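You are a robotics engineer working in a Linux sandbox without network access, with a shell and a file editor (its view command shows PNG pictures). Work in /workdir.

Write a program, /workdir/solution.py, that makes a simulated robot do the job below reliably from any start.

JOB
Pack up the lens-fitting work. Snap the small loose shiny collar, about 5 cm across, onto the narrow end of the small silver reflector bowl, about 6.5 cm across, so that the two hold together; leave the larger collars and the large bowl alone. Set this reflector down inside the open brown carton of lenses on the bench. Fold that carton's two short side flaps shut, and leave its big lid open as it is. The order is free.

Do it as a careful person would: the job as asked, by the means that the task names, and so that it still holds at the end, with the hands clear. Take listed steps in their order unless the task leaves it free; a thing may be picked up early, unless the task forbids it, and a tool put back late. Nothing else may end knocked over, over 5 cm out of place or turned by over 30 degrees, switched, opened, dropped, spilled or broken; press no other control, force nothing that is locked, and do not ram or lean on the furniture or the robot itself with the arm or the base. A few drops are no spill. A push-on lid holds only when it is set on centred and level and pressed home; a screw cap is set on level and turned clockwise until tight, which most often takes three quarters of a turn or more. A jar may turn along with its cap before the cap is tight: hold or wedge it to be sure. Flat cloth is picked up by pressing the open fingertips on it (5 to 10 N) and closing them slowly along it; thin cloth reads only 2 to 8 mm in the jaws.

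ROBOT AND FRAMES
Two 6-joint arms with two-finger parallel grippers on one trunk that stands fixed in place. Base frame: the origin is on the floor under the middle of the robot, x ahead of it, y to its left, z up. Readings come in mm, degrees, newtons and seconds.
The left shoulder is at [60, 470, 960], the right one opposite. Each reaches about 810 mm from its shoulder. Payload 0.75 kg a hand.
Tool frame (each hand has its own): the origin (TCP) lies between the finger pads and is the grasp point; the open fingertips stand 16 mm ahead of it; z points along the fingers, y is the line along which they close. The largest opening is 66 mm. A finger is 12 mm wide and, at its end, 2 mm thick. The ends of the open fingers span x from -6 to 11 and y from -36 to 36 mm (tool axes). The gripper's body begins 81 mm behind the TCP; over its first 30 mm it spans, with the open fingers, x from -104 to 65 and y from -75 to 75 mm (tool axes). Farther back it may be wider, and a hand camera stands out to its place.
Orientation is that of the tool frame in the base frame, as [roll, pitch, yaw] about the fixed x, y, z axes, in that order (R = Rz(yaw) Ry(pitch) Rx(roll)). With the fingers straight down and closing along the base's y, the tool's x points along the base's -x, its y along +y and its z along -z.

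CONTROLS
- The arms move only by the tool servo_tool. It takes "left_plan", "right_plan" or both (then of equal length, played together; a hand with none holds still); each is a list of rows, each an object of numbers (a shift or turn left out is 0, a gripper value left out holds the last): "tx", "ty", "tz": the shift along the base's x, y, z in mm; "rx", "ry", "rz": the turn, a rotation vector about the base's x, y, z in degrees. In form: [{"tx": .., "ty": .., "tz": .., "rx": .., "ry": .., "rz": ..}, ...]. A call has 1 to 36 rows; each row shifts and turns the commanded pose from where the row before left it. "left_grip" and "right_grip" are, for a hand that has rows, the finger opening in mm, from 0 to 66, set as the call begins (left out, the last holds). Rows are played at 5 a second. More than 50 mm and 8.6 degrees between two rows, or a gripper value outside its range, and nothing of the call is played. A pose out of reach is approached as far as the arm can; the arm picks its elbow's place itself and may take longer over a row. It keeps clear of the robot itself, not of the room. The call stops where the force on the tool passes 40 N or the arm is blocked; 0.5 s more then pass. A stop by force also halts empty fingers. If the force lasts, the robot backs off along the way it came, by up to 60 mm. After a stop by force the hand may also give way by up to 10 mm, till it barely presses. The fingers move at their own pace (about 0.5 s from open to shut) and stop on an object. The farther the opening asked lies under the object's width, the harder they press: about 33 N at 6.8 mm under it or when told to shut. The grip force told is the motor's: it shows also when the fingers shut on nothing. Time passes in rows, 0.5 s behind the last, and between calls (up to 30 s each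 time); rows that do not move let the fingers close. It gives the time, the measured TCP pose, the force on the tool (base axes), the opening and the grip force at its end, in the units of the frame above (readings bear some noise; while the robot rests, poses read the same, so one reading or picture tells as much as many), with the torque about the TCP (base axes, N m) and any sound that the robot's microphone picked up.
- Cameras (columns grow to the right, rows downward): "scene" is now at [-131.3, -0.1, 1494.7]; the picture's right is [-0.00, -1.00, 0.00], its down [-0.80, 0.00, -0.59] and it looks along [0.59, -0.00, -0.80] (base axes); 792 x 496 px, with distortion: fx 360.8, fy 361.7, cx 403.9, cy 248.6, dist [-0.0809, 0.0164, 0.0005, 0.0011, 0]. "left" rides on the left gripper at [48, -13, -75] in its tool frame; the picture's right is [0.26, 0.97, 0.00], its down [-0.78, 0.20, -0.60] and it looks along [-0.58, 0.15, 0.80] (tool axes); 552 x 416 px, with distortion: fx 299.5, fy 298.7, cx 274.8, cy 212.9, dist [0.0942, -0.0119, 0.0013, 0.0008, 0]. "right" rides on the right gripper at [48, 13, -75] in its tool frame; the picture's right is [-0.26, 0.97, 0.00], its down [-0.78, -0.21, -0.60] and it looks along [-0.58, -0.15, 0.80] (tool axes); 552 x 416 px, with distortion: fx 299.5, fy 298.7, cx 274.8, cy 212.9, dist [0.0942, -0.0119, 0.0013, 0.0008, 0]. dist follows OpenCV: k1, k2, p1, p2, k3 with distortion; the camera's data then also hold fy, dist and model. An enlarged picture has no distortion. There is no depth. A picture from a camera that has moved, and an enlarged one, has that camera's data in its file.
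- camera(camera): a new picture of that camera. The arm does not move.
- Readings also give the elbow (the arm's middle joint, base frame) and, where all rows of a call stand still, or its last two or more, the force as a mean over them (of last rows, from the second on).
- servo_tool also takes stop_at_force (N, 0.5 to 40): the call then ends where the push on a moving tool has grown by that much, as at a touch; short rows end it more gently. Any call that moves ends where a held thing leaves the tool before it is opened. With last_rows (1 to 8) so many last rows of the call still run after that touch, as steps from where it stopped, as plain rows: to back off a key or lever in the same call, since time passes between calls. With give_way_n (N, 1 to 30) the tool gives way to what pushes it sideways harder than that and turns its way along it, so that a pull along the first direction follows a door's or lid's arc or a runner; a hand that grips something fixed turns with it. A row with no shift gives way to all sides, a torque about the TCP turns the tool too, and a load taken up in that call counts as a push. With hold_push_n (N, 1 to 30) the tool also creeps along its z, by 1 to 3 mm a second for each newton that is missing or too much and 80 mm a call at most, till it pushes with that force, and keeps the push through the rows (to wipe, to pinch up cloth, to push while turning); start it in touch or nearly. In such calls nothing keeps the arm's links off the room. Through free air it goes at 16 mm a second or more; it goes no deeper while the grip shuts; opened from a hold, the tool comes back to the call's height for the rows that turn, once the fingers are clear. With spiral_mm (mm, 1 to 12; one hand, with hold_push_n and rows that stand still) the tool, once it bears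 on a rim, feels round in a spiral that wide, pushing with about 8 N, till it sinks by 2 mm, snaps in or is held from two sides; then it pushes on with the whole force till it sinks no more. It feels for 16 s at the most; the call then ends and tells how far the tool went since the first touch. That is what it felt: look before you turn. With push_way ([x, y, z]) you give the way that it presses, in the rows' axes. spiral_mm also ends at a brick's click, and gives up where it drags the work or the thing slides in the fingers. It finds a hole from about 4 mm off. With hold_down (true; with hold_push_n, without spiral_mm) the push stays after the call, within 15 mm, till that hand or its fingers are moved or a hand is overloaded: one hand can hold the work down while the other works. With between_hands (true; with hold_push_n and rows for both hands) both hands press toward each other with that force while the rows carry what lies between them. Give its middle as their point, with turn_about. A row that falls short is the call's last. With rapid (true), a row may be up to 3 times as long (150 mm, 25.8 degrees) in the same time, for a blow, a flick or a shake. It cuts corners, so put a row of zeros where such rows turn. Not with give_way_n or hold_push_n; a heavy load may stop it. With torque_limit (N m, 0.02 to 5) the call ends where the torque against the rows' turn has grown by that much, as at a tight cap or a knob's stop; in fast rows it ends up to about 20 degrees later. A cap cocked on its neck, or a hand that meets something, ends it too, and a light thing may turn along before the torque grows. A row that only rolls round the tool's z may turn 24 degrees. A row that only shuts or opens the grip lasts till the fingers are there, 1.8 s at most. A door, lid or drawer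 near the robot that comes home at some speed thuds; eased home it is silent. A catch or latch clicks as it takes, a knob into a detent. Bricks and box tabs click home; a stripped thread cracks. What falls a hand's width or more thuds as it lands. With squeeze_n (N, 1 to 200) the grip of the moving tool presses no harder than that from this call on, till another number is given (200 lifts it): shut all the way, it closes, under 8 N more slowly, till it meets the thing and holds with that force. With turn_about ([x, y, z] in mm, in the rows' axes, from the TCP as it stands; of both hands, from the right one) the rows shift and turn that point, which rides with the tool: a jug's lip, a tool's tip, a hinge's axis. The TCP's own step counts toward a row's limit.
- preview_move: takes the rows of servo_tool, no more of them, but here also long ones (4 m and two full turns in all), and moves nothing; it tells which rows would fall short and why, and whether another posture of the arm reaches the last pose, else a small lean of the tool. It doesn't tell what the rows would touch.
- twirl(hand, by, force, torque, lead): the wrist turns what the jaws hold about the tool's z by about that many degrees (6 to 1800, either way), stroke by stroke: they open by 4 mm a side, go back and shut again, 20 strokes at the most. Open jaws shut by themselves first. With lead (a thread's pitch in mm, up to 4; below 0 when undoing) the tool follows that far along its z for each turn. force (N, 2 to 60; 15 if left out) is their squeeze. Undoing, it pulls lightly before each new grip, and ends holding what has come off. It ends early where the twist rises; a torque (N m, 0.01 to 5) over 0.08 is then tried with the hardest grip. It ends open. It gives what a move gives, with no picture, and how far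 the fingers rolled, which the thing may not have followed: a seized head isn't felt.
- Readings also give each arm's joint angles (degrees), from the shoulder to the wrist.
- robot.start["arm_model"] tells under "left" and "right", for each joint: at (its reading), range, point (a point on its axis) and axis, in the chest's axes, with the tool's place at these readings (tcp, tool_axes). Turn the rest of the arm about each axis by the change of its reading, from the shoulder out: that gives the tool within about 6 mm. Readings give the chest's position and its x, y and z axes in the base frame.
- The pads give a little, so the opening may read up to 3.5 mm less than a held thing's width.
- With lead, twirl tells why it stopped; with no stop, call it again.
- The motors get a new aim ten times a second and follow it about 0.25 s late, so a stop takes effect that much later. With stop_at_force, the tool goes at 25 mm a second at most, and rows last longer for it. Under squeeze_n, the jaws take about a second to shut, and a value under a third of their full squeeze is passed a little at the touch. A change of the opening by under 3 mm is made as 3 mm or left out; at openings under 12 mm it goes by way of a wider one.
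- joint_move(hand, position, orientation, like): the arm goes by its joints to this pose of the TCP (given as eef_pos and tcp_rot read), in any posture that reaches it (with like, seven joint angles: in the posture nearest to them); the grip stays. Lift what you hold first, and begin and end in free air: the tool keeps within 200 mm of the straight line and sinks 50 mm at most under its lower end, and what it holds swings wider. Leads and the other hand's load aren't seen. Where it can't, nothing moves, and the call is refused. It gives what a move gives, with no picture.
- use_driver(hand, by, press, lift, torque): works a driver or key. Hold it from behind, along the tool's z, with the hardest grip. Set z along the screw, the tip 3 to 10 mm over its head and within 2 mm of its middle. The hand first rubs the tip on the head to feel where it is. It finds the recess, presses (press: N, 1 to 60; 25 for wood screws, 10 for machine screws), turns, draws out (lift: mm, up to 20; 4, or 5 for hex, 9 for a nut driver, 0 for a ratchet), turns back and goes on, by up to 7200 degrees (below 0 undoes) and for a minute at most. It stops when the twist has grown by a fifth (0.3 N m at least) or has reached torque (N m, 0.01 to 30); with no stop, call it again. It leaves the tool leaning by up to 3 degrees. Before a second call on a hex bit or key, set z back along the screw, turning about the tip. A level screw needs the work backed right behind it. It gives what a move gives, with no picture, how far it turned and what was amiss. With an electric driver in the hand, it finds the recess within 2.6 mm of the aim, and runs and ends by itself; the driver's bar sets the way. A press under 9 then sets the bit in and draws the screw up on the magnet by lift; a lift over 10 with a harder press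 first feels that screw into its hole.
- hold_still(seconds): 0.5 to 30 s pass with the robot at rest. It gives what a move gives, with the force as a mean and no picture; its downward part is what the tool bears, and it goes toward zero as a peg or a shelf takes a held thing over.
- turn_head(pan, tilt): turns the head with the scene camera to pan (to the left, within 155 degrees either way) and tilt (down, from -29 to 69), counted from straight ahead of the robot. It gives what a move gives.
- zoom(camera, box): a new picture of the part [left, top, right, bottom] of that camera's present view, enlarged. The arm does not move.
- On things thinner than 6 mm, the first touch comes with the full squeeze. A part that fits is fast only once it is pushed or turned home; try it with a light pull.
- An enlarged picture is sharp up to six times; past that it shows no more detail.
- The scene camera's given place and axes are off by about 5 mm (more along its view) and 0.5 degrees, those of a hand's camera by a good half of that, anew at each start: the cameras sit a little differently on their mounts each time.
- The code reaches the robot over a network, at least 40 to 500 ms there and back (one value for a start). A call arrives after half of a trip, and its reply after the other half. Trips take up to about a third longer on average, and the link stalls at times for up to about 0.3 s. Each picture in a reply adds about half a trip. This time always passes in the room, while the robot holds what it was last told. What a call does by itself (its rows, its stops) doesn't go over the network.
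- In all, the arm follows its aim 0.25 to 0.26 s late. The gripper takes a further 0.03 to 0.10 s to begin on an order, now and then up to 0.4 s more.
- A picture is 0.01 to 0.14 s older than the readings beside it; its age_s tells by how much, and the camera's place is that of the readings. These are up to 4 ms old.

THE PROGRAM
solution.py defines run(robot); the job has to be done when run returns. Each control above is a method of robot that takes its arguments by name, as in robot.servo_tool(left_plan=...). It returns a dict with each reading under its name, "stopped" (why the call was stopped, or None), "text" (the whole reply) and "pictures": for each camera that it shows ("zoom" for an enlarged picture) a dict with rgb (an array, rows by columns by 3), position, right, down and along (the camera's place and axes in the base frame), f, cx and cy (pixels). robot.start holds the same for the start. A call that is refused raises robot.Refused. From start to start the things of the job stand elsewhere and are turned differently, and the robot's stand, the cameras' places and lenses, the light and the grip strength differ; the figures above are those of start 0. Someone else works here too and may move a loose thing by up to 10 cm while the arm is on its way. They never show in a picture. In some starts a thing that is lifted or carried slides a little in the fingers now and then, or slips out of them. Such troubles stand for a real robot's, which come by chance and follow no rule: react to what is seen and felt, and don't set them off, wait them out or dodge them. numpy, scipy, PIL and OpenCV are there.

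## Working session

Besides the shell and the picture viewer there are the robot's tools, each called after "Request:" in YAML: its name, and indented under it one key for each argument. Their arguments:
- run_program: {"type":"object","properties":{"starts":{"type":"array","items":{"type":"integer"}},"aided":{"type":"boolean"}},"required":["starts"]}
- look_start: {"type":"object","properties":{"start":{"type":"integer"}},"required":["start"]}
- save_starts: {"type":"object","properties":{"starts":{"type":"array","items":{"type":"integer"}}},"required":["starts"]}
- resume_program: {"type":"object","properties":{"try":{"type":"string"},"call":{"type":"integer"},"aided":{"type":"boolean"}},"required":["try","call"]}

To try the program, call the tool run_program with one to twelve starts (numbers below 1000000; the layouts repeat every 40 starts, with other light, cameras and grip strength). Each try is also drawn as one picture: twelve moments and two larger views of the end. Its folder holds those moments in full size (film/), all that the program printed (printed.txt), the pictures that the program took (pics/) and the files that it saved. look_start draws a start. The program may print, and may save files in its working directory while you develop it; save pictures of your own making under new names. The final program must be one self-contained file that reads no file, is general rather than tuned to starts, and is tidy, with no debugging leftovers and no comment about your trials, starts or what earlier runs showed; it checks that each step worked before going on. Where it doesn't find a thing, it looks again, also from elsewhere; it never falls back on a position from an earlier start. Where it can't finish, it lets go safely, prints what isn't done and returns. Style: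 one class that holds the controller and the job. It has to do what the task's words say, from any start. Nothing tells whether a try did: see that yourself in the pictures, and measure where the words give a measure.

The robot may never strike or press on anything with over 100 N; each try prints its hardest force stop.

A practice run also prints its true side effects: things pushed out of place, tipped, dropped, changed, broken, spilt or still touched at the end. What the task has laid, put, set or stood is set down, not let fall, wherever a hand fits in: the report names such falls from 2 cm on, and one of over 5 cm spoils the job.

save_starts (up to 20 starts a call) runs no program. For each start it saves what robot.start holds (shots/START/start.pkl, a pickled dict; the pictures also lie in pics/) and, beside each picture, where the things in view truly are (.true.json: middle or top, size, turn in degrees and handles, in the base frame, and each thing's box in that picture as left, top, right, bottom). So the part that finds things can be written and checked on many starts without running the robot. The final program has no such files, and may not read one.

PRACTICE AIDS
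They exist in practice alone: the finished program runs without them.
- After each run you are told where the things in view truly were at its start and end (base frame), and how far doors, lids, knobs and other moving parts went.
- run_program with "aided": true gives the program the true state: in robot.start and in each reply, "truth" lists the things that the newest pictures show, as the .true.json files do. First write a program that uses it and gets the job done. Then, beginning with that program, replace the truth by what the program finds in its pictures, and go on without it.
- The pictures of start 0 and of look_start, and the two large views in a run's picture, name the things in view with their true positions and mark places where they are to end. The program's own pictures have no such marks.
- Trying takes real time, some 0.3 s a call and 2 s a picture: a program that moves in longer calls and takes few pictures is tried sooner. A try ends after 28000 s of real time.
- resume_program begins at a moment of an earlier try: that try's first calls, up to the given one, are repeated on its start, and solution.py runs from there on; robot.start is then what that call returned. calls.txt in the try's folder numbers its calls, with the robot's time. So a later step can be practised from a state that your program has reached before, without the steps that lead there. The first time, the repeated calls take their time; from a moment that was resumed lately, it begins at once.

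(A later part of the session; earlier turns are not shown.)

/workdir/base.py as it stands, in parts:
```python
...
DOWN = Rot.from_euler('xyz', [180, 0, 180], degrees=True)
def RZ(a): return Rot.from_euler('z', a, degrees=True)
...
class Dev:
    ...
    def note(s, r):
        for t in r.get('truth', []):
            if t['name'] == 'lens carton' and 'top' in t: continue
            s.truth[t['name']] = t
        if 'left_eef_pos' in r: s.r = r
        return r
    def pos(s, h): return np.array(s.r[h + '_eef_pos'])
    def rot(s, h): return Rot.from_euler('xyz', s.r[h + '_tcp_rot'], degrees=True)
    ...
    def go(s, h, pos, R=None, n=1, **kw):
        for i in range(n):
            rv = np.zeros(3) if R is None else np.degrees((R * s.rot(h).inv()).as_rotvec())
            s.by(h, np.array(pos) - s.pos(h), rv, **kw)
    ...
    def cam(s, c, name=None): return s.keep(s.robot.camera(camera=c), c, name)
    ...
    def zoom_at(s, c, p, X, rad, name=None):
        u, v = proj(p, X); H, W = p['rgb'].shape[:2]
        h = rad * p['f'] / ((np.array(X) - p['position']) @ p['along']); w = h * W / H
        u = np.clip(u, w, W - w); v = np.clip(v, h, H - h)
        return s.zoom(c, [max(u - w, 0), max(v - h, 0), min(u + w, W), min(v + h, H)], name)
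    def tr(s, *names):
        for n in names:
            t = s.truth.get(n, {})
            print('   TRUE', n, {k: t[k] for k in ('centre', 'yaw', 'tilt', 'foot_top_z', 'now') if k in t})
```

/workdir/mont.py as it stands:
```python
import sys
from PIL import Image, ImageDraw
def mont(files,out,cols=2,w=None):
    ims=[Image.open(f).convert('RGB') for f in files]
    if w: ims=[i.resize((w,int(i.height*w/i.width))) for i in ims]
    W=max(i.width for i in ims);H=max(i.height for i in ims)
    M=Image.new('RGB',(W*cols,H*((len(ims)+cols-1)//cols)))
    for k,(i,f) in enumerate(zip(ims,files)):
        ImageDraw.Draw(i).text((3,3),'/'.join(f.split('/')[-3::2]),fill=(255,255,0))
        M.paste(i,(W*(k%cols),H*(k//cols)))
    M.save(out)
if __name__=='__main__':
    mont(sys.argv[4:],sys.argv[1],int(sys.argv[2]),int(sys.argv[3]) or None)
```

Request:
resume_program:
  try: "007_start4"
  call: 14
  aided: true

```text
start 4: the program ran to its end; ended at 47 s after 28 calls; force stops 0; side effects: bowl/cap is still touched; picture: runs/008_start4/film.png
truly, at the start (base frame, mm): reflector bowl middle [555.0, 371.0, 776.0], turned -59.0 degrees; lens carton top [462.0, -68.0, 764.0], turned -90.0 degrees; right dust flap middle [428.0, -255.0, 870.0], turned to 196.1 degrees (shut 0.0, open 190.0); left dust flap middle [495.0, 121.0, 869.0], turned to 193.4 degrees (shut 0.0, open 190.0); lens carton lid middle [330.0, -44.0, 819.0], turned to 232.2 degrees (shut 0.0, open 190.0); reflector collar middle [460.0, 260.0, 774.0], turned -90.0 degrees; tuck flap middle [263.0, -33.0, 754.0], turned to 38.0 degrees (shut 0.0, open 100.0); lens carton middle [462.0, -68.0, 820.0], turned -100.0 degrees; tissue paper middle [434.0, -50.0, 786.0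], its own corners [[410.0, -20.0, 779.0], [407.0, -75.0, 792.0], [457.0, -77.0, 796.0], [460.0, -22.0, 780.0]], 100% lying open; lens middle [465.0, -94.0, 792.0], turned -88.0 degrees; tissue paper middle [470.0, -110.0, 793.0], its own corners [[427.0, -94.0, 793.0], [444.0, -148.0, 792.0], [512.0, -126.0, 791.0], [495.0, -72.0, 793.0]], 100% lying open; lens middle [465.0, -95.0, 789.0], turned -33.0 degrees; lens middle [463.0, -96.0, 787.0], turned -14.0 degrees; lens middle [463.0, -96.0, 784.0], turned -63.0 degrees; lens middle [464.0, -96.0, 781.0], turned -71.0 degrees; tissue paper middle [510.0, 256.0, 762.0], its own corners [[501.0, 253.0, 764.0], [506.0, 247.0, 760.0], [519.0, 258.0, 760.0], [513.0, 265.0, 760.0]], 100% lying open
truly, at the end (base frame, mm): reflector bowl middle [555.0, 373.0, 776.0], turned -59.0 degrees; lens carton top [462.0, -68.0, 764.0], turned -90.0 degrees; right dust flap middle [428.0, -255.0, 870.0], turned to 196.1 degrees (shut 0.0, open 190.0); left dust flap middle [495.0, 121.0, 869.0], turned to 193.4 degrees (shut 0.0, open 190.0); reflector collar middle [548.0, 371.0, 813.0], turned -149.0 degrees; tissue paper middle [510.0, 256.0, 762.0], its own corners [[501.0, 253.0, 764.0], [506.0, 247.0, 760.0], [519.0, 258.0, 760.0], [513.0, 265.0, 760.0]], 100% lying open; large reflector collar middle [712.0, 483.0, 780.0], turned -28.0 degrees; large reflector collar middle [568.0, 602.0, 780.0], turned -22.0 degrees; large reflector collar middle [738.0, 572.0, 780.0], turned -42.0 degrees; lens carton lid middle [330.0, -44.0, 819.0], turned to 232.2 degrees (shut 0.0, open 190.0); large reflector bowl middle [632.0, 678.0, 782.0], turned -42.0 degrees; lens middle [407.0, -134.0, 787.0], turned -76.0 degrees; tuck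 flap middle [263.0, -33.0, 754.0], turned to 38.0 degrees (shut 0.0, open 100.0); lens carton middle [462.0, -68.0, 820.0], turned -100.0 degrees; tissue paper middle [434.0, -50.0, 786.0], its own corners [[410.0, -20.0, 779.0], [407.0, -75.0, 792.0], [457.0, -77.0, 796.0], [460.0, -22.0, 780.0]], 100% lying open; tissue paper middle [470.0, -110.0, 793.0], its own corners [[427.0, -94.0, 793.0], [444.0, -148.0, 792.0], [512.0, -126.0, 791.0], [495.0, -72.0, 793.0]], 100% lying open
truly, parts that move: right dust flap turns from 0 (shut) to 190 (open) degrees: 196.1 at the start, 196.1 to 196.1 on the way, 196.1 at the end; left dust flap turns from 0 (shut) to 190 (open) degrees: 193.4 at the start, 193.4 to 193.4 on the way, 193.4 at the end; lens carton lid turns from 0 (shut) to 190 (open) degrees: 232.2 at the start, 232.2 to 232.2 on the way, 232.2 at the end; tuck flap turns from 0 (shut) to 100 (open) degrees: 38 at the start, 38 to 38 on the way, 38 at the end
 -0.5, 121.0] F [-3.9, 1.4, 5.4] op 50.8 33.1  
   TRUE reflector collar {'centre': [554.0, 372.0, 817.0], 'yaw': -149.0, 'tilt': 0, 'foot_top_z': [803.0, 831.0]}
   TRUE reflector bowl {'centre': [555.0, 371.0, 776.0], 'yaw': -59.0, 'tilt': 0, 'foot_top_z': [760.0, 793.0]}
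 l 28.4 [553.1, 375.5, 818.6] [179.9, 0.0, 121.1] F [-1.7, 0.8, 5.3] op 50.8 32.5  
   TRUE reflector collar {'centre': [555.0, 370.0, 816.0], 'yaw': -149.0, 'tilt': 1, 'foot_top_z': [802.0, 830.0]}
   TRUE reflector bowl {'centre': [555.0, 371.0, 776.0], 'yaw': -59.0, 'tilt': 0, 'foot_top_z': [760.0, 793.0]}
touch l 31.4 [552.6, 375.4, 817.2] [-180.0, -0.1, 121.1] F [-2.7, 0.7, -1.6] op 50.8 32.9 stopped in row 3 (left hand): the force on the tool changed by as much as was asked; the commanded pose now lies on the row's line, as far along as the tool got 
    > stopped in row 3 (left hand): the force on the tool changed by as much as was asked; the commanded pose now lies on the row's line, as far along as the tool got
   TRUE reflector collar {'centre': [555.0, 370.0, 815.0], 'yaw': -149.0, 'tilt': 1, 'foot_top_z': [800.0, 829.0]}
   TRUE reflector bowl {'centre': [555.0, 371.0, 776.0], 'yaw': -59.0, 'tilt': 0, 'foot_top_z': [760.0, 793.0]}
push l 35.2 [557.1, 372.9, 808.5] [179.0, 0.9, 120.9] F [1.4, -0.9, 13.3] op 50.8 32.9  
   TRUE reflector collar {'centre': [559.0, 367.0, 807.0], 'yaw': -149.0, 'tilt': 2, 'foot_top_z': [791.0, 822.0]}
   TRUE reflector bowl {'centre': [556.0, 370.0, 779.0], 'yaw': -59.0, 'tilt': 6, 'foot_top_z': [759.0, 800.0]}
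push l 38.8 [557.5, 373.2, 805.9] [178.8, 1.0, 120.9] F [-4.5, 1.3, 18.1] op 50.8 33.4  
   TRUE reflector collar {'centre': [560.0, 368.0, 804.0], 'yaw': -149.0, 'tilt': 7, 'foot_top_z': [786.0, 822.0]}
   TRUE reflector bowl {'centre': [557.0, 370.0, 778.0], 'yaw': -59.0, 'tilt': 3, 'foot_top_z': [759.0, 797.0]}
push l 42.5 [559.3, 373.9, 803.7] [178.4, 1.3, 120.6] F [-9.6, 3.2, 30.6] op 50.7 32.8  
   TRUE reflector collar {'centre': [561.0, 369.0, 802.0], 'yaw': -150.0, 'tilt': 11, 'foot_top_z': [783.0, 822.0]}
   TRUE reflector bowl {'centre': [559.0, 370.0, 776.0], 'yaw': -59.0, 'tilt': 0, 'foot_top_z': [760.0, 793.0]}
lift l 46.0 [546.1, 376.2, 814.2] [-178.2, -1.7, 121.0] F [-1.1, -0.1, -8.7] op 50.7 33.0  
   TRUE reflector collar {'centre': [548.0, 372.0, 812.0], 'yaw': -149.0, 'tilt': 7, 'foot_top_z': [794.0, 831.0]}
   TRUE reflector bowl {'centre': [555.0, 373.0, 776.0], 'yaw': -59.0, 'tilt': 0, 'foot_top_z': [760.0, 793.0]}
```

```bash
cd /workdir; R=$(ls -d runs/* | tail -1); echo $R; python3 mont.py v/a.png 4 420 $(ls $R/pics/*.png | tail -12)
```

```text
runs/008_start4
```

View /workdir/v/a.png

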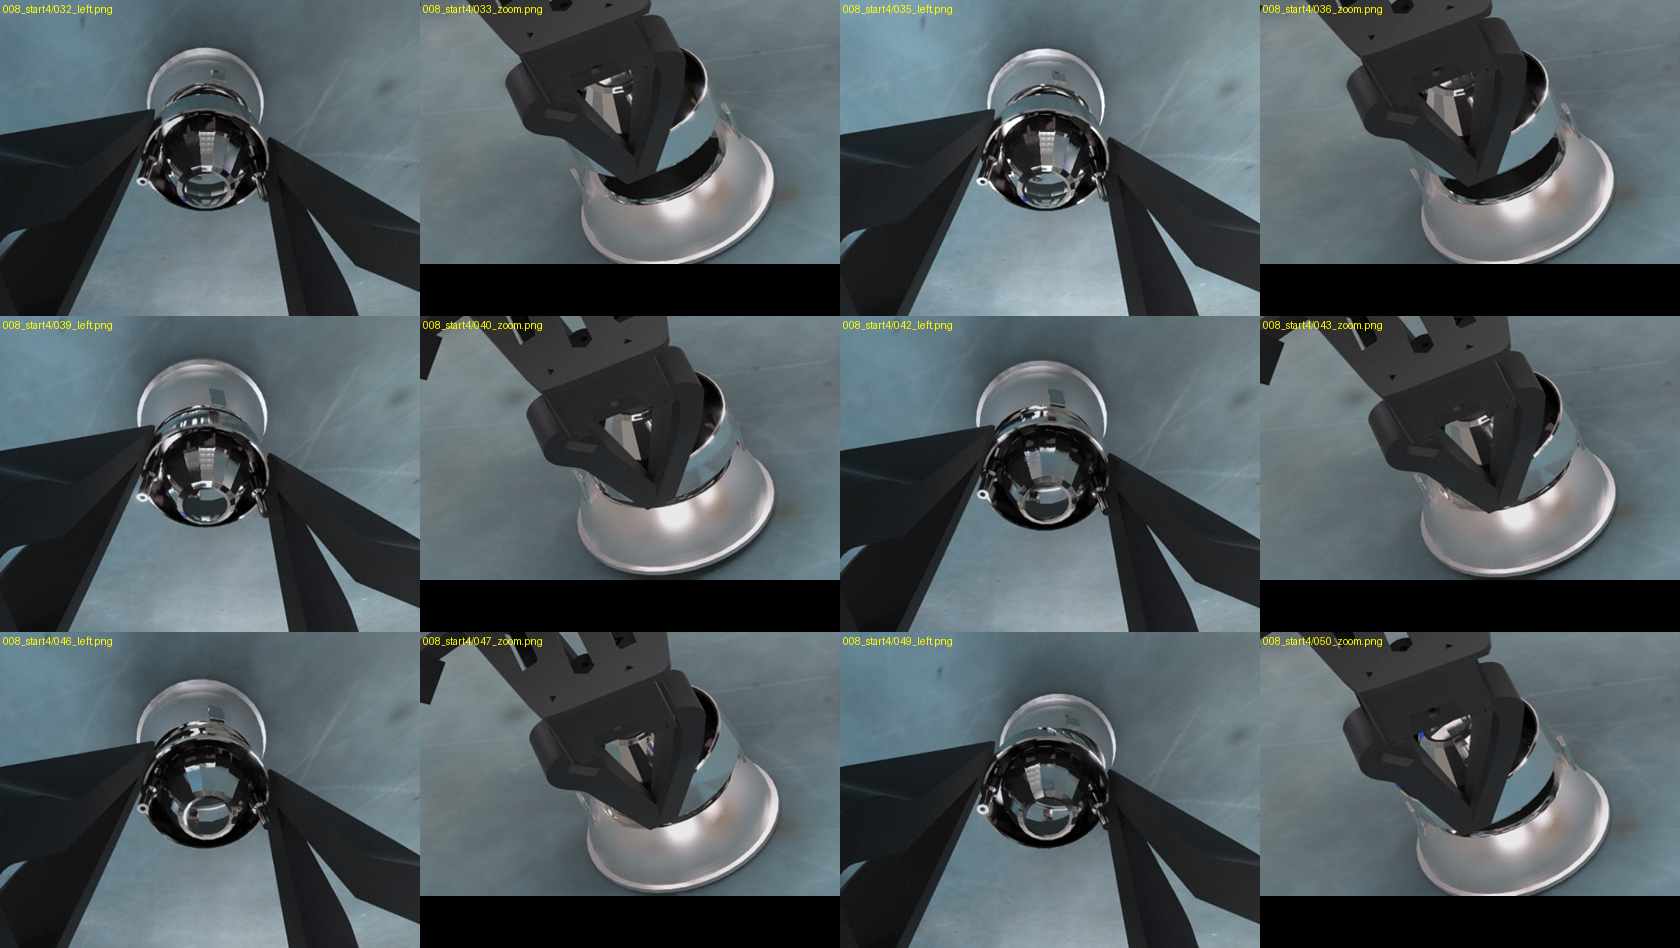

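```bash
cd /workdir
cat > exp5.py <<'E'
def run(robot):
    d = Dev(robot); rng = np.random.default_rng(int(robot.start['left_eef_pos'][0] * 10))
    log = []
    for h, c in (('left', [520, 300, 900]), ('right', [420, -150, 1020])):
        c = np.array(c, float)
        cp = d.pos(h); cr = d.rot(h)
        def mv(dp, rv, rest):
            nonlocal cp, cr
            dp = np.array(dp, float); rv = np.array(rv, float)
            n = int(max(np.linalg.norm(dp) / 25, np.linalg.norm(rv) / 6)) + 1
            rows = [dict(zip(('tx', 'ty', 'tz', 'rx', 'ry', 'rz'), map(float, np.r_[dp, rv] / n)))] * n + [{'tx': 0.0}] * rest
            d.note(robot.servo_tool(**{h + '_plan': rows}))
            cp = cp + dp; cr = Rot.from_rotvec(rv, degrees=True) * cr
            log.append(dict(h=h, cp=cp, cr=cr.as_matrix(), dp=dp, rv=rv, rest=rest, r={k: v for k, v in d.r.items() if k not in ('pictures', 'text', 'truth')}))
        mv([c[0] - cp[0], c[1] - cp[1], 0], np.degrees((DOWN * cr.inv()).as_rotvec()), 3)
        mv(c - cp, [0, 0, 0], 3)
        for i in range(45):
            if i % 3 == 0:
                tp = c + rng.uniform(-1, 1, 3) * [90, 70, 40]; tr = Rot.from_rotvec(rng.uniform(-1, 1, 3) * [8, 8, 50], degrees=True) * DOWN
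                mv(tp - cp, np.degrees((tr * cr.inv()).as_rotvec()), 3)
            else:
                s = rng.choice([2, 5, 12])
                mv(rng.normal(size=3) * s, rng.normal(size=3) * s / 6, 3)
    pickle.dump((robot.start['arm_model'], log), open('arm.pkl', 'wb'))
E
cat base.py exp5.py > solution.py
```

```text
(no output)
```

Request:
run_program:
  starts: [4,9]

```text
start 4: the program ran to its end; ended at 199 s after 94 calls; force stops 0; side effects: none; picture: runs/009_start4/film.png
truly, at the start (base frame, mm): reflector bowl middle [555.0, 371.0, 776.0], turned -59.0 degrees; lens carton top [462.0, -68.0, 764.0], turned -90.0 degrees; right dust flap middle [428.0, -255.0, 870.0], turned to 196.1 degrees (shut 0.0, open 190.0); left dust flap middle [495.0, 121.0, 869.0], turned to 193.4 degrees (shut 0.0, open 190.0); lens carton lid middle [330.0, -44.0, 819.0], turned to 232.2 degrees (shut 0.0, open 190.0); reflector collar middle [460.0, 260.0, 774.0], turned -90.0 degrees; tuck flap middle [263.0, -33.0, 754.0], turned to 38.0 degrees (shut 0.0, open 100.0); lens carton middle [462.0, -68.0, 820.0], turned -100.0 degrees; tissue paper middle [434.0, -50.0, 786.0], its own corners [[410.0, -20.0, 779.0], [407.0, -75.0, 792.0], [457.0, -77.0, 796.0], [460.0, -22.0, 780.0]], 100% lying open; lens middle [465.0, -94.0, 792.0], turned -88.0 degrees; tissue paper middle [470.0, -110.0, 793.0], its own corners [[427.0, -94.0, 793.0], [444.0, -148.0, 792.0], [512.0, -126.0, 791.0], [495.0, -72.0, 793.0]], 100% lying open; lens middle [465.0, -95.0, 789.0], turned -33.0 degrees; lens middle [463.0, -96.0, 787.0], turned -14.0 degrees; lens middle [463.0, -96.0, 784.0], turned -63.0 degrees; lens middle [464.0, -96.0, 781.0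], turned -71.0 degrees; tissue paper middle [510.0, 256.0, 762.0], its own corners [[501.0, 253.0, 764.0], [506.0, 247.0, 760.0], [519.0, 258.0, 760.0], [513.0, 265.0, 760.0]], 100% lying open
truly, at the end (base frame, mm): reflector bowl middle [555.0, 371.0, 776.0], turned -59.0 degrees; lens carton top [462.0, -68.0, 764.0], turned -90.0 degrees; right dust flap middle [428.0, -255.0, 870.0], turned to 196.1 degrees (shut 0.0, open 190.0); left dust flap middle [495.0, 121.0, 869.0], turned to 193.4 degrees (shut 0.0, open 190.0); lens carton middle [462.0, -68.0, 820.0], turned -100.0 degrees; tissue paper middle [470.0, -110.0, 793.0], its own corners [[427.0, -94.0, 793.0], [444.0, -148.0, 792.0], [512.0, -126.0, 791.0], [495.0, -72.0, 793.0]], 100% lying open; lens middle [465.0, -94.0, 792.0], turned -88.0 degrees; lens middle [465.0, -95.0, 789.0], turned -33.0 degrees; lens middle [511.0, -101.0, 790.0], turned -21.0 degrees; lens middle [463.0, -96.0, 787.0], turned -14.0 degrees; tissue paper middle [510.0, 256.0, 762.0], its own corners [[501.0, 253.0, 764.0], [506.0, 247.0, 760.0], [519.0, 258.0, 760.0], [513.0, 265.0, 760.0]], 100% lying open; reflector collar middle [460.0, 260.0, 774.0], turned -90.0 degrees; lens middle [511.0, -104.0, 787.0], turned -67.0 degrees; lens middle [463.0, -96.0, 784.0], turned -63.0 degrees; lens middle [512.0, -103.0, 784.0], turned -72.0 degrees; lens middle [464.0, -96.0, 781.0], turned -71.0 degrees
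truly, parts that move: right dust flap turns from 0 (shut) to 190 (open) degrees: 196.1 at the start, 196.1 to 196.1 on the way, 196.1 at the end; left dust flap turns from 0 (shut) to 190 (open) degrees: 193.4 at the start, 193.4 to 193.4 on the way, 193.4 at the end; lens carton lid turns from 0 (shut) to 190 (open) degrees: 232.2 at the start, 232.2 to 232.2 on the way, 232.2 at the end; tuck flap turns from 0 (shut) to 100 (open) degrees: 38 at the start, 38 to 38 on the way, 38 at the end; right direction switch slides from 0 (shut) to 10 (open) mm: -0 at the start, -0 to -0 on the way, -0 at the end; right torque collar turns from 0 (shut) to 200 (open) degrees: 60 at the start, 60 to 60 on the way, 60 at the end; right driver bit turns from 0 (shut) to 360 (open) degrees: -0 at the start, -0 to -0 on the way, -0 at the end

start 9: the program ran to its end; ended at 194 s after 94 calls; force stops 0; side effects: none; picture: runs/009_start9/film.png
truly, at the start (base frame, mm): reflector bowl middle [560.0, 334.0, 776.0], turned 160.0 degrees; lens carton top [412.0, -68.0, 764.0], turned -90.0 degrees; right dust flap middle [378.0, -255.0, 870.0], turned to 196.1 degrees (shut 0.0, open 190.0); left dust flap middle [445.0, 121.0, 869.0], turned to 193.4 degrees (shut 0.0, open 190.0); reflector collar middle [410.0, 260.0, 774.0], turned -90.0 degrees; lens carton lid middle [280.0, -44.0, 819.0], turned to 232.2 degrees (shut 0.0, open 190.0); tissue paper middle [460.0, 256.0, 762.0], its own corners [[451.0, 253.0, 764.0], [456.0, 247.0, 760.0], [469.0, 258.0, 760.0], [463.0, 265.0, 760.0]], 100% lying open; lens middle [383.0, 60.0, 777.0], turned -22.0 degrees; lens middle [382.0, 59.0, 774.0], turned -54.0 degrees; lens middle [385.0, 59.0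, 771.0], turned -63.0 degrees; lens middle [385.0, 60.0, 768.0], turned -42.0 degrees; lens middle [355.0, -134.0, 790.0], turned -83.0 degrees; lens middle [357.0, -134.0, 787.0], turned -76.0 degrees; lens middle [365.0, -85.0, 787.0], turned -73.0 degrees; lens middle [357.0, -135.0, 784.0], turned -87.0 degrees; lens middle [365.0, -87.0, 784.0], turned -78.0 degrees
truly, at the end (base frame, mm): reflector bowl middle [560.0, 334.0, 776.0], turned 160.0 degrees; lens carton top [412.0, -68.0, 764.0], turned -90.0 degrees; right dust flap middle [378.0, -255.0, 870.0], turned to 196.1 degrees (shut 0.0, open 190.0); left dust flap middle [445.0, 121.0, 869.0], turned to 193.4 degrees (shut 0.0, open 190.0); tissue paper middle [460.0, 256.0, 762.0], its own corners [[451.0, 253.0, 764.0], [456.0, 247.0, 760.0], [469.0, 258.0, 760.0], [463.0, 265.0, 760.0]], 100% lying open; reflector collar middle [410.0, 260.0, 774.0], turned -90.0 degrees; lens carton lid middle [280.0, -44.0, 819.0], turned to 232.2 degrees (shut 0.0, open 190.0); large reflector collar middle [662.0, 483.0, 780.0], turned -28.0 degrees; lens middle [355.0, -134.0, 790.0], turned -83.0 degrees; lens carton middle [412.0, -68.0, 820.0], turned -100.0 degrees; lens middle [365.0, -85.0, 787.0], turned -73.0 degrees; lens middle [357.0, -134.0, 787.0], turned -76.0 degrees; lens middle [365.0, -87.0, 784.0], turned -78.0 degrees; lens middle [357.0, -135.0, 784.0], turned -87.0 degrees; lens middle [366.0, -85.0, 781.0], turned -77.0 degrees; lens middle [355.0, -134.0, 781.0], turned -23.0 degrees
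truly, parts that move: right dust flap turns from 0 (shut) to 190 (open) degrees: 196.1 at the start, 196.1 to 196.1 on the way, 196.1 at the end; left dust flap turns from 0 (shut) to 190 (open) degrees: 193.4 at the start, 193.4 to 193.4 on the way, 193.4 at the end; lens carton lid turns from 0 (shut) to 190 (open) degrees: 232.2 at the start, 232.2 to 232.2 on the way, 232.2 at the end; right direction switch slides from 0 (shut) to 10 (open) mm: -0 at the start, -0 to -0 on the way, -0 at the end; right torque collar turns from 0 (shut) to 200 (open) degrees: 60 at the start, 60 to 60 on the way, 60 at the end; right driver bit turns from 0 (shut) to 360 (open) degrees: -0 at the start, -0 to -0 on the way, -0 at the end
```

```bash
cd /workdir; cat > armfit.py <<'E'
import pickle,sys,numpy as np
from scipy.spatial.transform import Rotation as Rot
np.set_printoptions(precision=2,suppress=True,linewidth=160)
A=[0,1,3,4,5,6]
def jac(m,q):
    R=np.eye(3);t=np.zeros(3);ax=[];pt=[]
    for j in A:
        a=R@np.array(m['axis'][j]);p=R@np.array(m['point'][j])+t
        ax.append(a);pt.append(p)
        Q=Rot.from_rotvec(a*np.radians(q[j]-m['at'][j])).as_matrix()
        R=Q@R;t=Q@(t-p)+p
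    tcp=R@np.array(m['tcp'])+t
    return np.array([np.r_[np.cross(a,tcp-p)*np.pi/180,a] for a,p in zip(ax,pt)]).T,tcp
import PIL.Image as I, PIL.ImageDraw as D
im=I.new('RGB',(1500,250*2*len(sys.argv[1:])),'white');dr=D.Draw(im);row=0
for f in sys.argv[1:]:
  M,log=pickle.load(open(f,'rb'))
  for h in('left','right'):
    E=[];T=[];DQ=[];prev=None
    for l in log:
        if l['h']!=h: continue
        r=l['r'];q=np.array(r[h+'_joint angles']);J,tcp=jac(M[h],q)
        e=np.r_[l['cp']-r[h+'_eef_pos'],np.degrees((Rot.from_matrix(l['cr'])*Rot.from_euler('xyz',r[h+'_tcp_rot'],degrees=True).inv()).as_rotvec())]
        w=np.r_[np.array(r[h+'_contact_force'])/1000*180/np.pi,r[h+'_torque']]
        E.append(np.linalg.solve(J,e));T.append(J.T@w);DQ.append(np.zeros(6) if prev is None else q[A]-prev);prev=q[A]
    E,T,DQ=map(np.array,(E,T,DQ))
    print(f,h,'fk err',tcp+[0,0,960]-r[h+'_eef_pos'])
    for j in range(6):
        k,c=np.polyfit(T[:,j],E[:,j],1);res=E[:,j]-k*T[:,j]-c
        up=DQ[:,j]>1;dn=DQ[:,j]<-1
        print(' j',j,'deg/Nm %.2f off %.2f res %.2f'%(k,c,res.std()),'tau+ %.2f(%.2f) tau- %.2f(%.2f)'%(T[up,j].mean(),T[up,j].std(),T[dn,j].mean(),T[dn,j].std()),'e+ %.2f(%.2f) e- %.2f(%.2f)'%(E[up,j].mean(),E[up,j].std(),E[dn,j].mean(),E[dn,j].std()))
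        sx=np.abs(T[:,j]).max();sy=np.abs(E[:,j]).max()
        dr.rectangle([j*250,row*250,j*250+249,row*250+249],outline='black');dr.text((j*250+3,row*250+3),'%.2f Nm %.2f deg'%(sx,sy),fill='black')
        for t,e,dq in zip(T[:,j],E[:,j],DQ[:,j]):
            x=j*250+125+115*t/sx;y=row*250+125-115*e/sy
            dr.ellipse([x-2,y-2,x+2,y+2],fill='red' if dq>.5 else 'blue' if dq<-.5 else 'gray')
    row+=1
im.save('v/a.png')
E
python3 armfit.py runs/009_start4/arm.pkl runs/009_start9/arm.pkl
```

```text
runs/009_start4/arm.pkl left fk err [-0.19 -0.36 -0.44]
 j 0 deg/Nm -0.17 off 0.11 res 0.22 tau+ -0.16(0.25) tau- 0.15(0.67) e+ 0.22(0.32) e- 0.15(0.17)
 j 1 deg/Nm 0.20 off -0.29 res 1.01 tau+ 2.49(0.98) tau- -0.69(0.85) e+ 0.91(0.31) e- -1.43(0.47)
 j 2 deg/Nm -0.09 off -1.14 res 0.60 tau+ -5.22(1.46) tau- 6.20(1.29) e+ -0.65(0.67) e- -1.69(0.54)
 j 3 deg/Nm -0.91 off -0.46 res 0.54 tau+ -0.14(0.14) tau- 0.09(0.17) e+ -0.40(0.37) e- -0.58(0.68)
 j 4 deg/Nm 0.03 off 0.52 res 0.58 tau+ 4.61(1.03) tau- -2.62(3.10) e+ 0.69(0.52) e- 0.31(0.65)
 j 5 deg/Nm 2.57 off 0.10 res 0.33 tau+ -0.01(0.04) tau- 0.02(0.03) e+ 0.11(0.37) e- 0.04(0.32)
runs/009_start4/arm.pkl right fk err [0.19 0.12 0.2 ]
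 j 0 deg/Nm -0.14 off 0.47 res 0.42 tau+ -0.22(0.23) tau- 0.43(0.61) e+ 0.66(0.17) e- 0.29(0.49)
 j 1 deg/Nm -1.50 off 5.54 res 9.96 tau+ 1.67(1.15) tau- -0.26(1.04) e+ 5.42(6.80) e- 0.25(1.43)
 j 2 deg/Nm 0.22 off -12.07 res 20.15 tau+ -4.26(1.59) tau- 4.42(1.95) e+ -10.28(14.98) e- -17.37(28.84)
 j 3 deg/Nm 0.81 off -2.24 res 1.14 tau+ -0.10(0.21) tau- 0.01(0.17) e+ -1.96(1.47) e- -2.59(0.80)
 j 4 deg/Nm -0.06 off 6.23 res 10.65 tau+ 2.67(1.63) tau- -1.83(2.72) e+ 10.82(16.63) e- 2.93(2.19)
 j 5 deg/Nm -2.51 off 1.29 res 0.88 tau+ -0.05(0.04) tau- 0.03(0.02) e+ 1.79(1.63) e- 1.12(0.47)
runs/009_start9/arm.pkl left fk err [-0.31 -0.15  0.05]
 j 0 deg/Nm -0.07 off 0.18 res 0.25 tau+ -0.20(0.48) tau- 0.36(0.38) e+ 0.13(0.18) e- 0.14(0.27)
 j 1 deg/Nm 0.12 off -0.31 res 1.13 tau+ 2.24(0.83) tau- -0.15(1.19) e+ 1.05(0.43) e- -1.28(0.39)
 j 2 deg/Nm -0.12 off -1.34 res 0.94 tau+ -5.17(1.27) tau- 5.02(1.76) e+ -1.03(1.09) e- -2.05(0.88)
 j 3 deg/Nm -0.39 off -0.37 res 0.56 tau+ -0.06(0.13) tau- 0.05(0.13) e+ -0.39(0.56) e- -0.08(0.51)
 j 4 deg/Nm 0.10 off 0.61 res 0.74 tau+ 2.80(2.57) tau- -2.72(2.65) e+ 0.94(0.77) e- 0.23(0.67)
 j 5 deg/Nm -0.98 off 0.28 res 0.40 tau+ -0.01(0.04) tau- 0.03(0.03) e+ 0.05(0.30) e- 0.32(0.49)
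runs/009_start9/arm.pkl right fk err [ 0.14 -0.19 -0.27]
 j 0 deg/Nm 0.16 off -1.10 res 1.59 tau+ -0.42(0.36) tau- 0.24(0.29) e+ -1.10(1.52) e- -0.80(1.76)
 j 1 deg/Nm -2.33 off 7.18 res 18.06 tau+ 1.27(1.84) tau- 0.51(1.18) e+ 13.03(30.74) e- 0.94(3.79)
 j 2 deg/Nm 0.24 off -12.63 res 36.90 tau+ -3.12(2.30) tau- 4.02(2.77) e+ -10.11(23.81) e- -22.67(59.49)
 j 3 deg/Nm -3.38 off 1.22 res 1.93 tau+ -0.10(0.18) tau- 0.04(0.14) e+ 1.17(1.99) e- 1.87(2.22)
 j 4 deg/Nm -0.19 off 6.77 res 19.41 tau+ 1.89(2.83) tau- -2.00(2.23) e+ 10.71(30.02) e- 4.17(10.64)
 j 5 deg/Nm -13.62 off -3.15 res 4.97 tau+ -0.04(0.03) tau- 0.03(0.02) e+ -2.46(4.38) e- -3.46(5.44)
```

View /workdir/v/a.png

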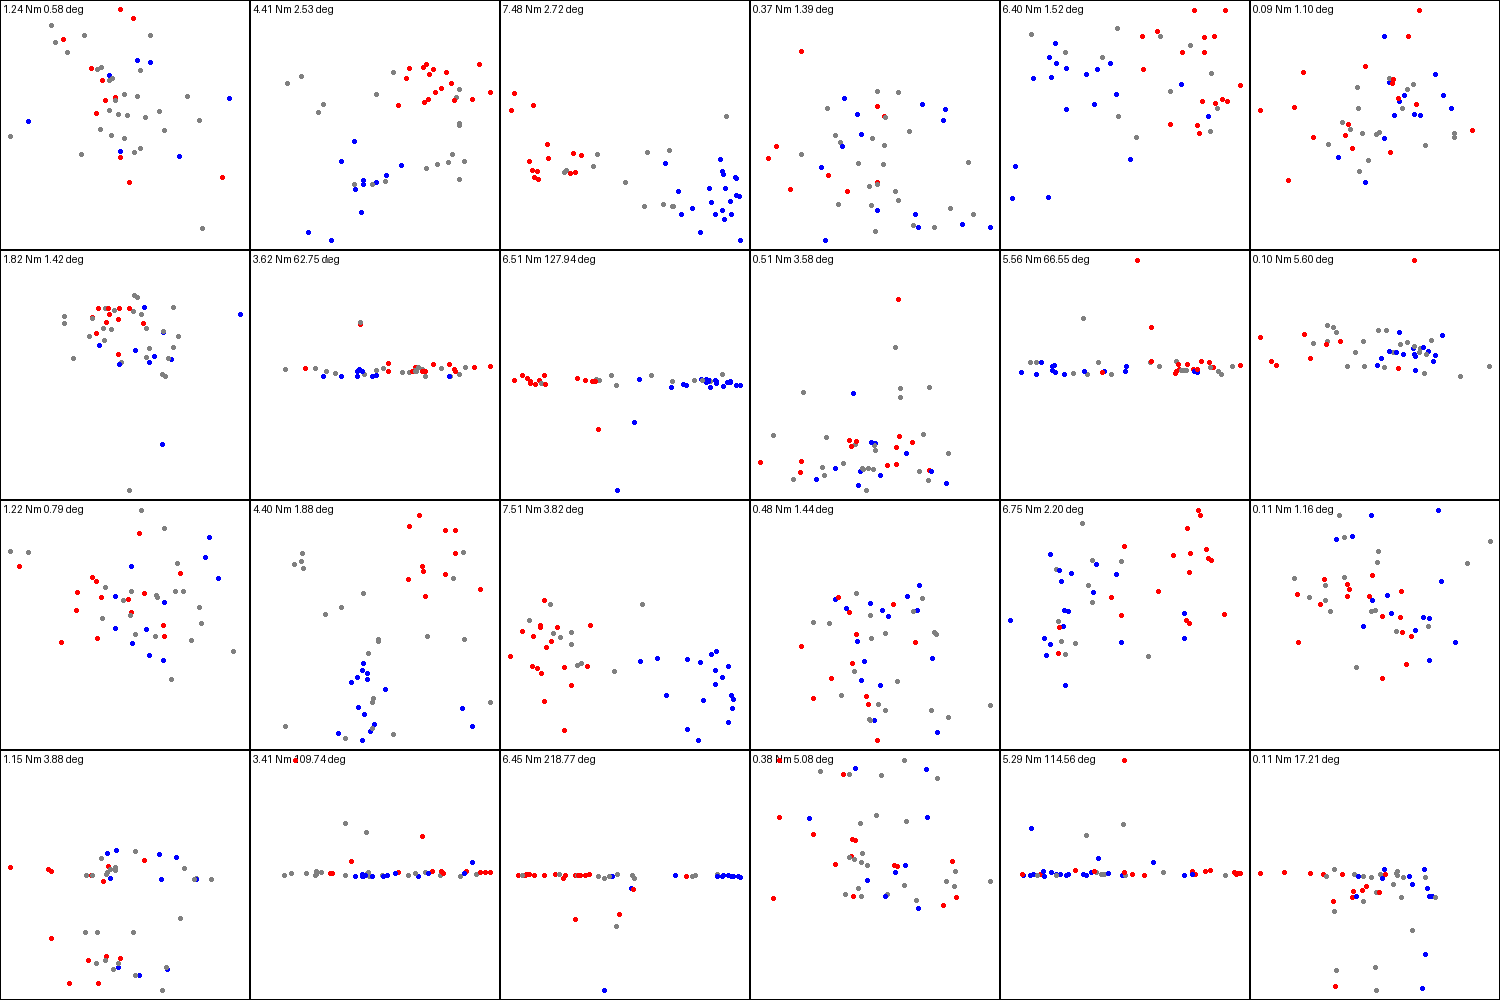

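```bash
cd /workdir
cat > exp6.py <<'E'
def tool(t, tilt):
    """fingers lean toward horizontal heading t (deg) by tilt; camera on the lower side"""
    return RZ(t) * Rot.from_euler('y', -tilt, degrees=True) * DOWN
def run(robot):
    d = Dev(robot); h = 'right'
    O = np.array([462, -68, 0.]); U = np.array([.985, -.174, 0]); V = np.array([.174, .985, 0]); Z = np.array([0, 0, 1.])
    d.go(h, [440, -90, 960], tool(0, -15), n=2)
    p = d.cam(h, 'top')
    d.go(h, [330, -180, 1050], tool(0, 0))
    d.go('left', [330, 200, 1050], tool(90, 0))
    p = d.cam('scene'); d.zoom_at('scene', p, d.pos('left') + [0, 0, 90], 130, 'side')
    d.go('left', [330, 200, 1050], tool(0, 0))
    d.go(h, [300, -100, 1100], tool(90, 55), n=2)
    p = d.cam(h); d.zoom_at(h, p, d.pos('left') + [0, 0, 90], 130, 'side2')
    d.go(h, [300, -300, 1000], tool(40, 45), grip=0)
    def tip(ang, r, u=-45): return O + U * u + V * (-148 + r * np.cos(np.radians(ang))) + Z * (882 + r * np.sin(np.radians(ang)))
    def pose(ang, r):
        R = tool(np.interp(ang, [0, 180], [20, 45]), np.interp(ang, [0, 150], [5, 50]))
        return tip(ang, r) - R.apply([0, 0, 16]), R
    P, R = pose(210, 130); P[2] = 950; d.go(h, P, R)
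    P, R = pose(205, 125); d.go(h, P, R)
    P, R = pose(215, 72); d.go(h, P, R)
    d.cam('scene'); d.tr('right dust flap')
    for a in (190, 170, 150, 130, 110, 90, 70, 50, 30, 15, 3):
        P, R = pose(a, 62); d.go(h, P, R)
        if a in (150, 90, 3): d.cam('scene'); d.tr('right dust flap', 'lens carton')
    for a in (3, -20, -45, -70):
        P, R = pose(a, 55); d.go(h, P, R)
        d.cam(h); d.tr('right dust flap')
        d.go(h, [P[0], P[1], 1000], R)
        d.cam(h); d.tr('right dust flap')
        d.note(robot.hold_still(seconds=5))
        d.cam('scene'); d.tr('right dust flap', 'lens carton')
        for b in (60, 30, 10): d.go(h, *pose(b, 55))
    d.go(h, [P[0], P[1], 1000], R)
E
cat base.py exp6.py > solution.py
```

```text
(no output)
```

Request:
run_program:
  starts: [4]
  aided: true

```text
start 4: the program ran to its end; ended at 104 s after 68 calls; force stops 2, the hardest at 54 N; side effects: none; picture: runs/010_start4/film.png
truly, at the start (base frame, mm): reflector bowl middle [555.0, 371.0, 776.0], turned -59.0 degrees; lens carton top [462.0, -68.0, 764.0], turned -90.0 degrees; right dust flap middle [428.0, -255.0, 870.0], turned to 196.1 degrees (shut 0.0, open 190.0); left dust flap middle [495.0, 121.0, 869.0], turned to 193.4 degrees (shut 0.0, open 190.0); lens carton lid middle [330.0, -44.0, 819.0], turned to 232.2 degrees (shut 0.0, open 190.0); reflector collar middle [460.0, 260.0, 774.0], turned -90.0 degrees; tuck flap middle [263.0, -33.0, 754.0], turned to 38.0 degrees (shut 0.0, open 100.0); lens carton middle [462.0, -68.0, 820.0], turned -100.0 degrees; tissue paper middle [434.0, -50.0, 786.0], its own corners [[410.0, -20.0, 779.0], [407.0, -75.0, 792.0], [457.0, -77.0, 796.0], [460.0, -22.0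, 780.0]], 100% lying open; lens middle [465.0, -94.0, 792.0], turned -88.0 degrees; tissue paper middle [470.0, -110.0, 793.0], its own corners [[427.0, -94.0, 793.0], [444.0, -148.0, 792.0], [512.0, -126.0, 791.0], [495.0, -72.0, 793.0]], 100% lying open; lens middle [465.0, -95.0, 789.0], turned -33.0 degrees; lens middle [463.0, -96.0, 787.0], turned -14.0 degrees; lens middle [463.0, -96.0, 784.0], turned -63.0 degrees; lens middle [464.0, -96.0, 781.0], turned -71.0 degrees; tissue paper middle [510.0, 256.0, 762.0], its own corners [[501.0, 253.0, 764.0], [506.0, 247.0, 760.0], [519.0, 258.0, 760.0], [513.0, 265.0, 760.0]], 100% lying open
truly, at the end (base frame, mm): reflector bowl middle [555.0, 371.0, 776.0], turned -59.0 degrees; lens carton top [471.0, -49.0, 764.0], turned -89.0 degrees; right dust flap middle [453.0, -153.0, 881.0], turned to -0.0 degrees (shut 0.0, open 190.0); left dust flap middle [501.0, 140.0, 868.0], turned to 195.0 degrees (shut 0.0, open 190.0); lens middle [415.0, -116.0, 790.0], turned -82.0 degrees; lens middle [399.0, -161.0, 779.0], turned -59.0 degrees; lens middle [417.0, -117.0, 787.0], turned -75.0 degrees; lens middle [400.0, -163.0, 776.0], turned -59.0 degrees; lens middle [416.0, -118.0, 784.0], turned -86.0 degrees; tissue paper middle [482.0, -150.0, 793.0], its own corners [[446.0, -121.0, 801.0], [439.0, -170.0, 786.0], [519.0, -176.0, 778.0], [525.0, -129.0, 800.0]], 93% lying open; lens middle [398.0, -163.0, 773.0], turned -81.0 degrees; tissue paper middle [479.0, -143.0, 790.0], its own corners [[433.0, -120.0, 797.0], [441.0, -166.0, 769.0], [524.0, -167.0, 785.0], [518.0, -112.0, 789.0]], 92% lying open; lens middle [415.0, -116.0, 781.0], turned -23.0 degrees; lens middle [399.0, -163.0, 770.0], turned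 -87.0 degrees; lens middle [415.0, -117.0, 778.0], turned -65.0 degrees; lens middle [400.0, -162.0, 767.0], turned -47.0 degrees
truly, parts that move: right dust flap turns from 0 (shut) to 190 (open) degrees: 196.1 at the start, -0 to 196.1 on the way, -0 at the end; left dust flap turns from 0 (shut) to 190 (open) degrees: 193.4 at the start, 193.4 to 195 on the way, 195 at the end; lens carton lid turns from 0 (shut) to 190 (open) degrees: 232.2 at the start, 232.2 to 233.2 on the way, 233.2 at the end; tuck flap turns from 0 (shut) to 100 (open) degrees: 38 at the start, 38 to 38 on the way, 38 at the end; right torque collar turns from 0 (shut) to 200 (open) degrees: 60 at the start, 60 to 60 on the way, 60 at the end; right driver bit turns from 0 (shut) to 360 (open) degrees: -0 at the start, -0 to -0 on the way, -0 at the end; right direction switch slides from 0 (shut) to 10 (open) mm: -0 at the start, -0 to -0 on the way, -0 at the end
[-178.5, 1.8, -160.7] F [0.9, 1.6, -7.8] op 0.0 25.4  
   TRUE right dust flap {'centre': [452.0, -154.0, 881.0], 'now': -0.0}
   TRUE right dust flap {'centre': [452.0, -154.0, 881.0], 'now': -0.0}
   TRUE lens carton {'centre': [470.0, -50.0, 821.0], 'yaw': -100.0, 'tilt': 0, 'foot_top_z': [761.0, 880.0]}
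 r 69.3 [393.1, -182.1, 950.0] [179.4, 22.4, -152.2] F [11.9, 9.2, 0.0] op 0.0 25.9  
 r 70.6 [396.3, -164.6, 936.0] [179.8, 16.1, -155.3] F [-8.7, -9.8, -2.2] op 0.0 25.8  
 r 71.8 [397.4, -152.2, 907.7] [-179.8, 8.2, -158.3] F [-10.2, -10.5, -1.7] op 0.0 25.9  
 r 73.3 [398.6, -153.0, 900.1] [178.6, 8.3, -159.2] F [-6.3, -7.8, -2.7] op 0.0 0.1 stopped in row 2 (right hand): the force on the tool passed its limit at 54 N (the readings are from after the stop); the commanded pose is now the measured one 
   TRUE right dust flap {'centre': [453.0, -153.0, 881.0], 'now': -0.0}
 r 75.6 [396.7, -165.2, 984.7] [-179.3, 3.6, -160.1] F [0.9, 2.0, -8.5] op 0.0 0.0  
   TRUE right dust flap {'centre': [453.0, -153.0, 881.0], 'now': -0.0}
   TRUE right dust flap {'centre': [453.0, -153.0, 881.0], 'now': -0.0}
   TRUE lens carton {'centre': [470.0, -50.0, 821.0], 'yaw': -100.0, 'tilt': 0, 'foot_top_z': [761.0, 880.0]}
 r 84.1 [392.6, -184.1, 948.4] [179.6, 22.6, -151.7] F [11.3, 8.7, -0.7] op 0.0 0.1  
 r 85.4 [395.4, -163.0, 935.8] [179.8, 16.2, -155.3] F [-9.4, -9.9, -3.2] op 0.0 0.1  
 r 86.8 [397.5, -150.2, 908.2] [-179.9, 8.0, -158.5] F [-12.0, -10.1, -1.8] op 0.0 0.1  
 r 88.4 [397.7, -158.1, 900.0] [177.5, 10.5, -159.6] F [-9.1, -8.6, -2.2] op 0.0 0.1 stopped in row 3 (right hand): the force on the tool passed its limit at 47 N (the readings are from after the stop); the commanded pose is now the measured one 
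   TRUE right dust flap {'centre': [453.0, -153.0, 881.0], 'now': -0.0}
 r 90.6 [394.7, -185.2, 985.5] [-179.4, 3.3, -160.3] F [1.4, 2.0, -8.2] op 0.0 0.3  
   TRUE right dust flap {'centre': [453.0, -153.0, 881.0], 'now': -0.0}
   TRUE right dust flap {'centre': [453.0, -153.0, 881.0], 'now': -0.0}
   TRUE lens carton {'centre': [470.0, -50.0, 821.0], 'yaw': -100.0, 'tilt': 0, 'foot_top_z': [761.0, 880.0]}
 r 99.2 [392.2, -183.6, 948.8] [179.5, 22.8, -151.7] F [11.9, 10.0, 0.4] op 0.0 0.1  
 r 100.5 [395.2, -162.1, 935.8] [180.0, 16.1, -155.2] F [-9.8, -10.8, -3.0] op 0.0 0.0  
 r 101.7 [397.4, -151.2, 906.7] [179.9, 8.0, -158.5] F [-10.5, -10.3, -1.7] op 0.0 0.0  
 r 103.4 [396.5, -185.4, 983.1] [-179.2, 3.1, -160.3] F [0.1, 1.4, -8.0] op 0.0 0.1
```

```bash
cd /workdir; R=$(ls -d runs/* | tail -1); echo $R; grep TRUE $R/printed.txt | cut -c1-120; ls $R/pics/*.png | cut -d/ -f4 | tr '\n' ' '; python3 mont.py v/a.png 3 552 $(ls $R/pics/*.png | tail -n +4 | grep -v -e 'xxx' | head -9)
```

```text
runs/010_start4
   TRUE right dust flap {'centre': [429.0, -242.0, 871.0], 'now': 196.1}
   TRUE right dust flap {'centre': [436.0, -232.0, 905.0], 'now': 147.0}
   TRUE lens carton {'centre': [462.0, -68.0, 820.0], 'yaw': -100.0, 'tilt': 1, 'foot_top_z': [760.0, 881.0]}
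   TRUE right dust flap {'centre': [439.0, -227.0, 911.0], 'now': 137.4}
   TRUE lens carton {'centre': [462.0, -68.0, 820.0], 'yaw': -100.0, 'tilt': 1, 'foot_top_z': [760.0, 881.0]}
   TRUE right dust flap {'centre': [451.0, -154.0, 883.0], 'now': 1.5}
   TRUE lens carton {'centre': [470.0, -50.0, 820.0], 'yaw': -100.0, 'tilt': 0, 'foot_top_z': [760.0, 881.0]}
   TRUE right dust flap {'centre': [451.0, -155.0, 881.0], 'now': -0.0}
   TRUE right dust flap {'centre': [451.0, -155.0, 881.0], 'now': -0.0}
   TRUE right dust flap {'centre': [451.0, -155.0, 881.0], 'now': -0.0}
   TRUE lens carton {'centre': [470.0, -50.0, 821.0], 'yaw': -100.0, 'tilt': 0, 'foot_top_z': [761.0, 880.0]}
   TRUE right dust flap {'centre': [452.0, -154.0, 881.0], 'now': -0.0}
   TRUE right dust flap {'centre': [452.0, -154.0, 881.0], 'now': -0.0}
   TRUE right dust flap {'centre': [452.0, -154.0, 881.0], 'now': -0.0}
   TRUE lens carton {'centre': [470.0, -50.0, 821.0], 'yaw': -100.0, 'tilt': 0, 'foot_top_z': [761.0, 880.0]}
   TRUE right dust flap {'centre': [453.0, -153.0, 881.0], 'now': -0.0}
   TRUE right dust flap {'centre': [453.0, -153.0, 881.0], 'now': -0.0}
   TRUE right dust flap {'centre': [453.0, -153.0, 881.0], 'now': -0.0}
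   TRUE lens carton {'centre': [470.0, -50.0, 821.0], 'yaw': -100.0, 'tilt': 0, 'foot_top_z': [761.0, 880.0]}
   TRUE right dust flap {'centre': [453.0, -153.0, 881.0], 'now': -0.0}
   TRUE right dust flap {'centre': [453.0, -153.0, 881.0], 'now': -0.0}
   TRUE right dust flap {'centre': [453.0, -153.0, 881.0], 'now': -0.0}
   TRUE lens carton {'centre': [470.0, -50.0, 821.0], 'yaw': -100.0, 'tilt': 0, 'foot_top_z': [761.0, 880.0]}
000_left.png 000_right.png 000_scene.png 003_right.png 007_scene.png 008_zoom.png 013_right.png 014_zoom.png 020_scene.png 024_scene.png 028_scene.png 035_scene.png 037_right.png 039_right.png 042_scene.png 048_right.png 050_right.png 053_scene.png 059_right.png 061_right.png 064_scene.png 070_right.png 072_right.png 075_scene.png 
```

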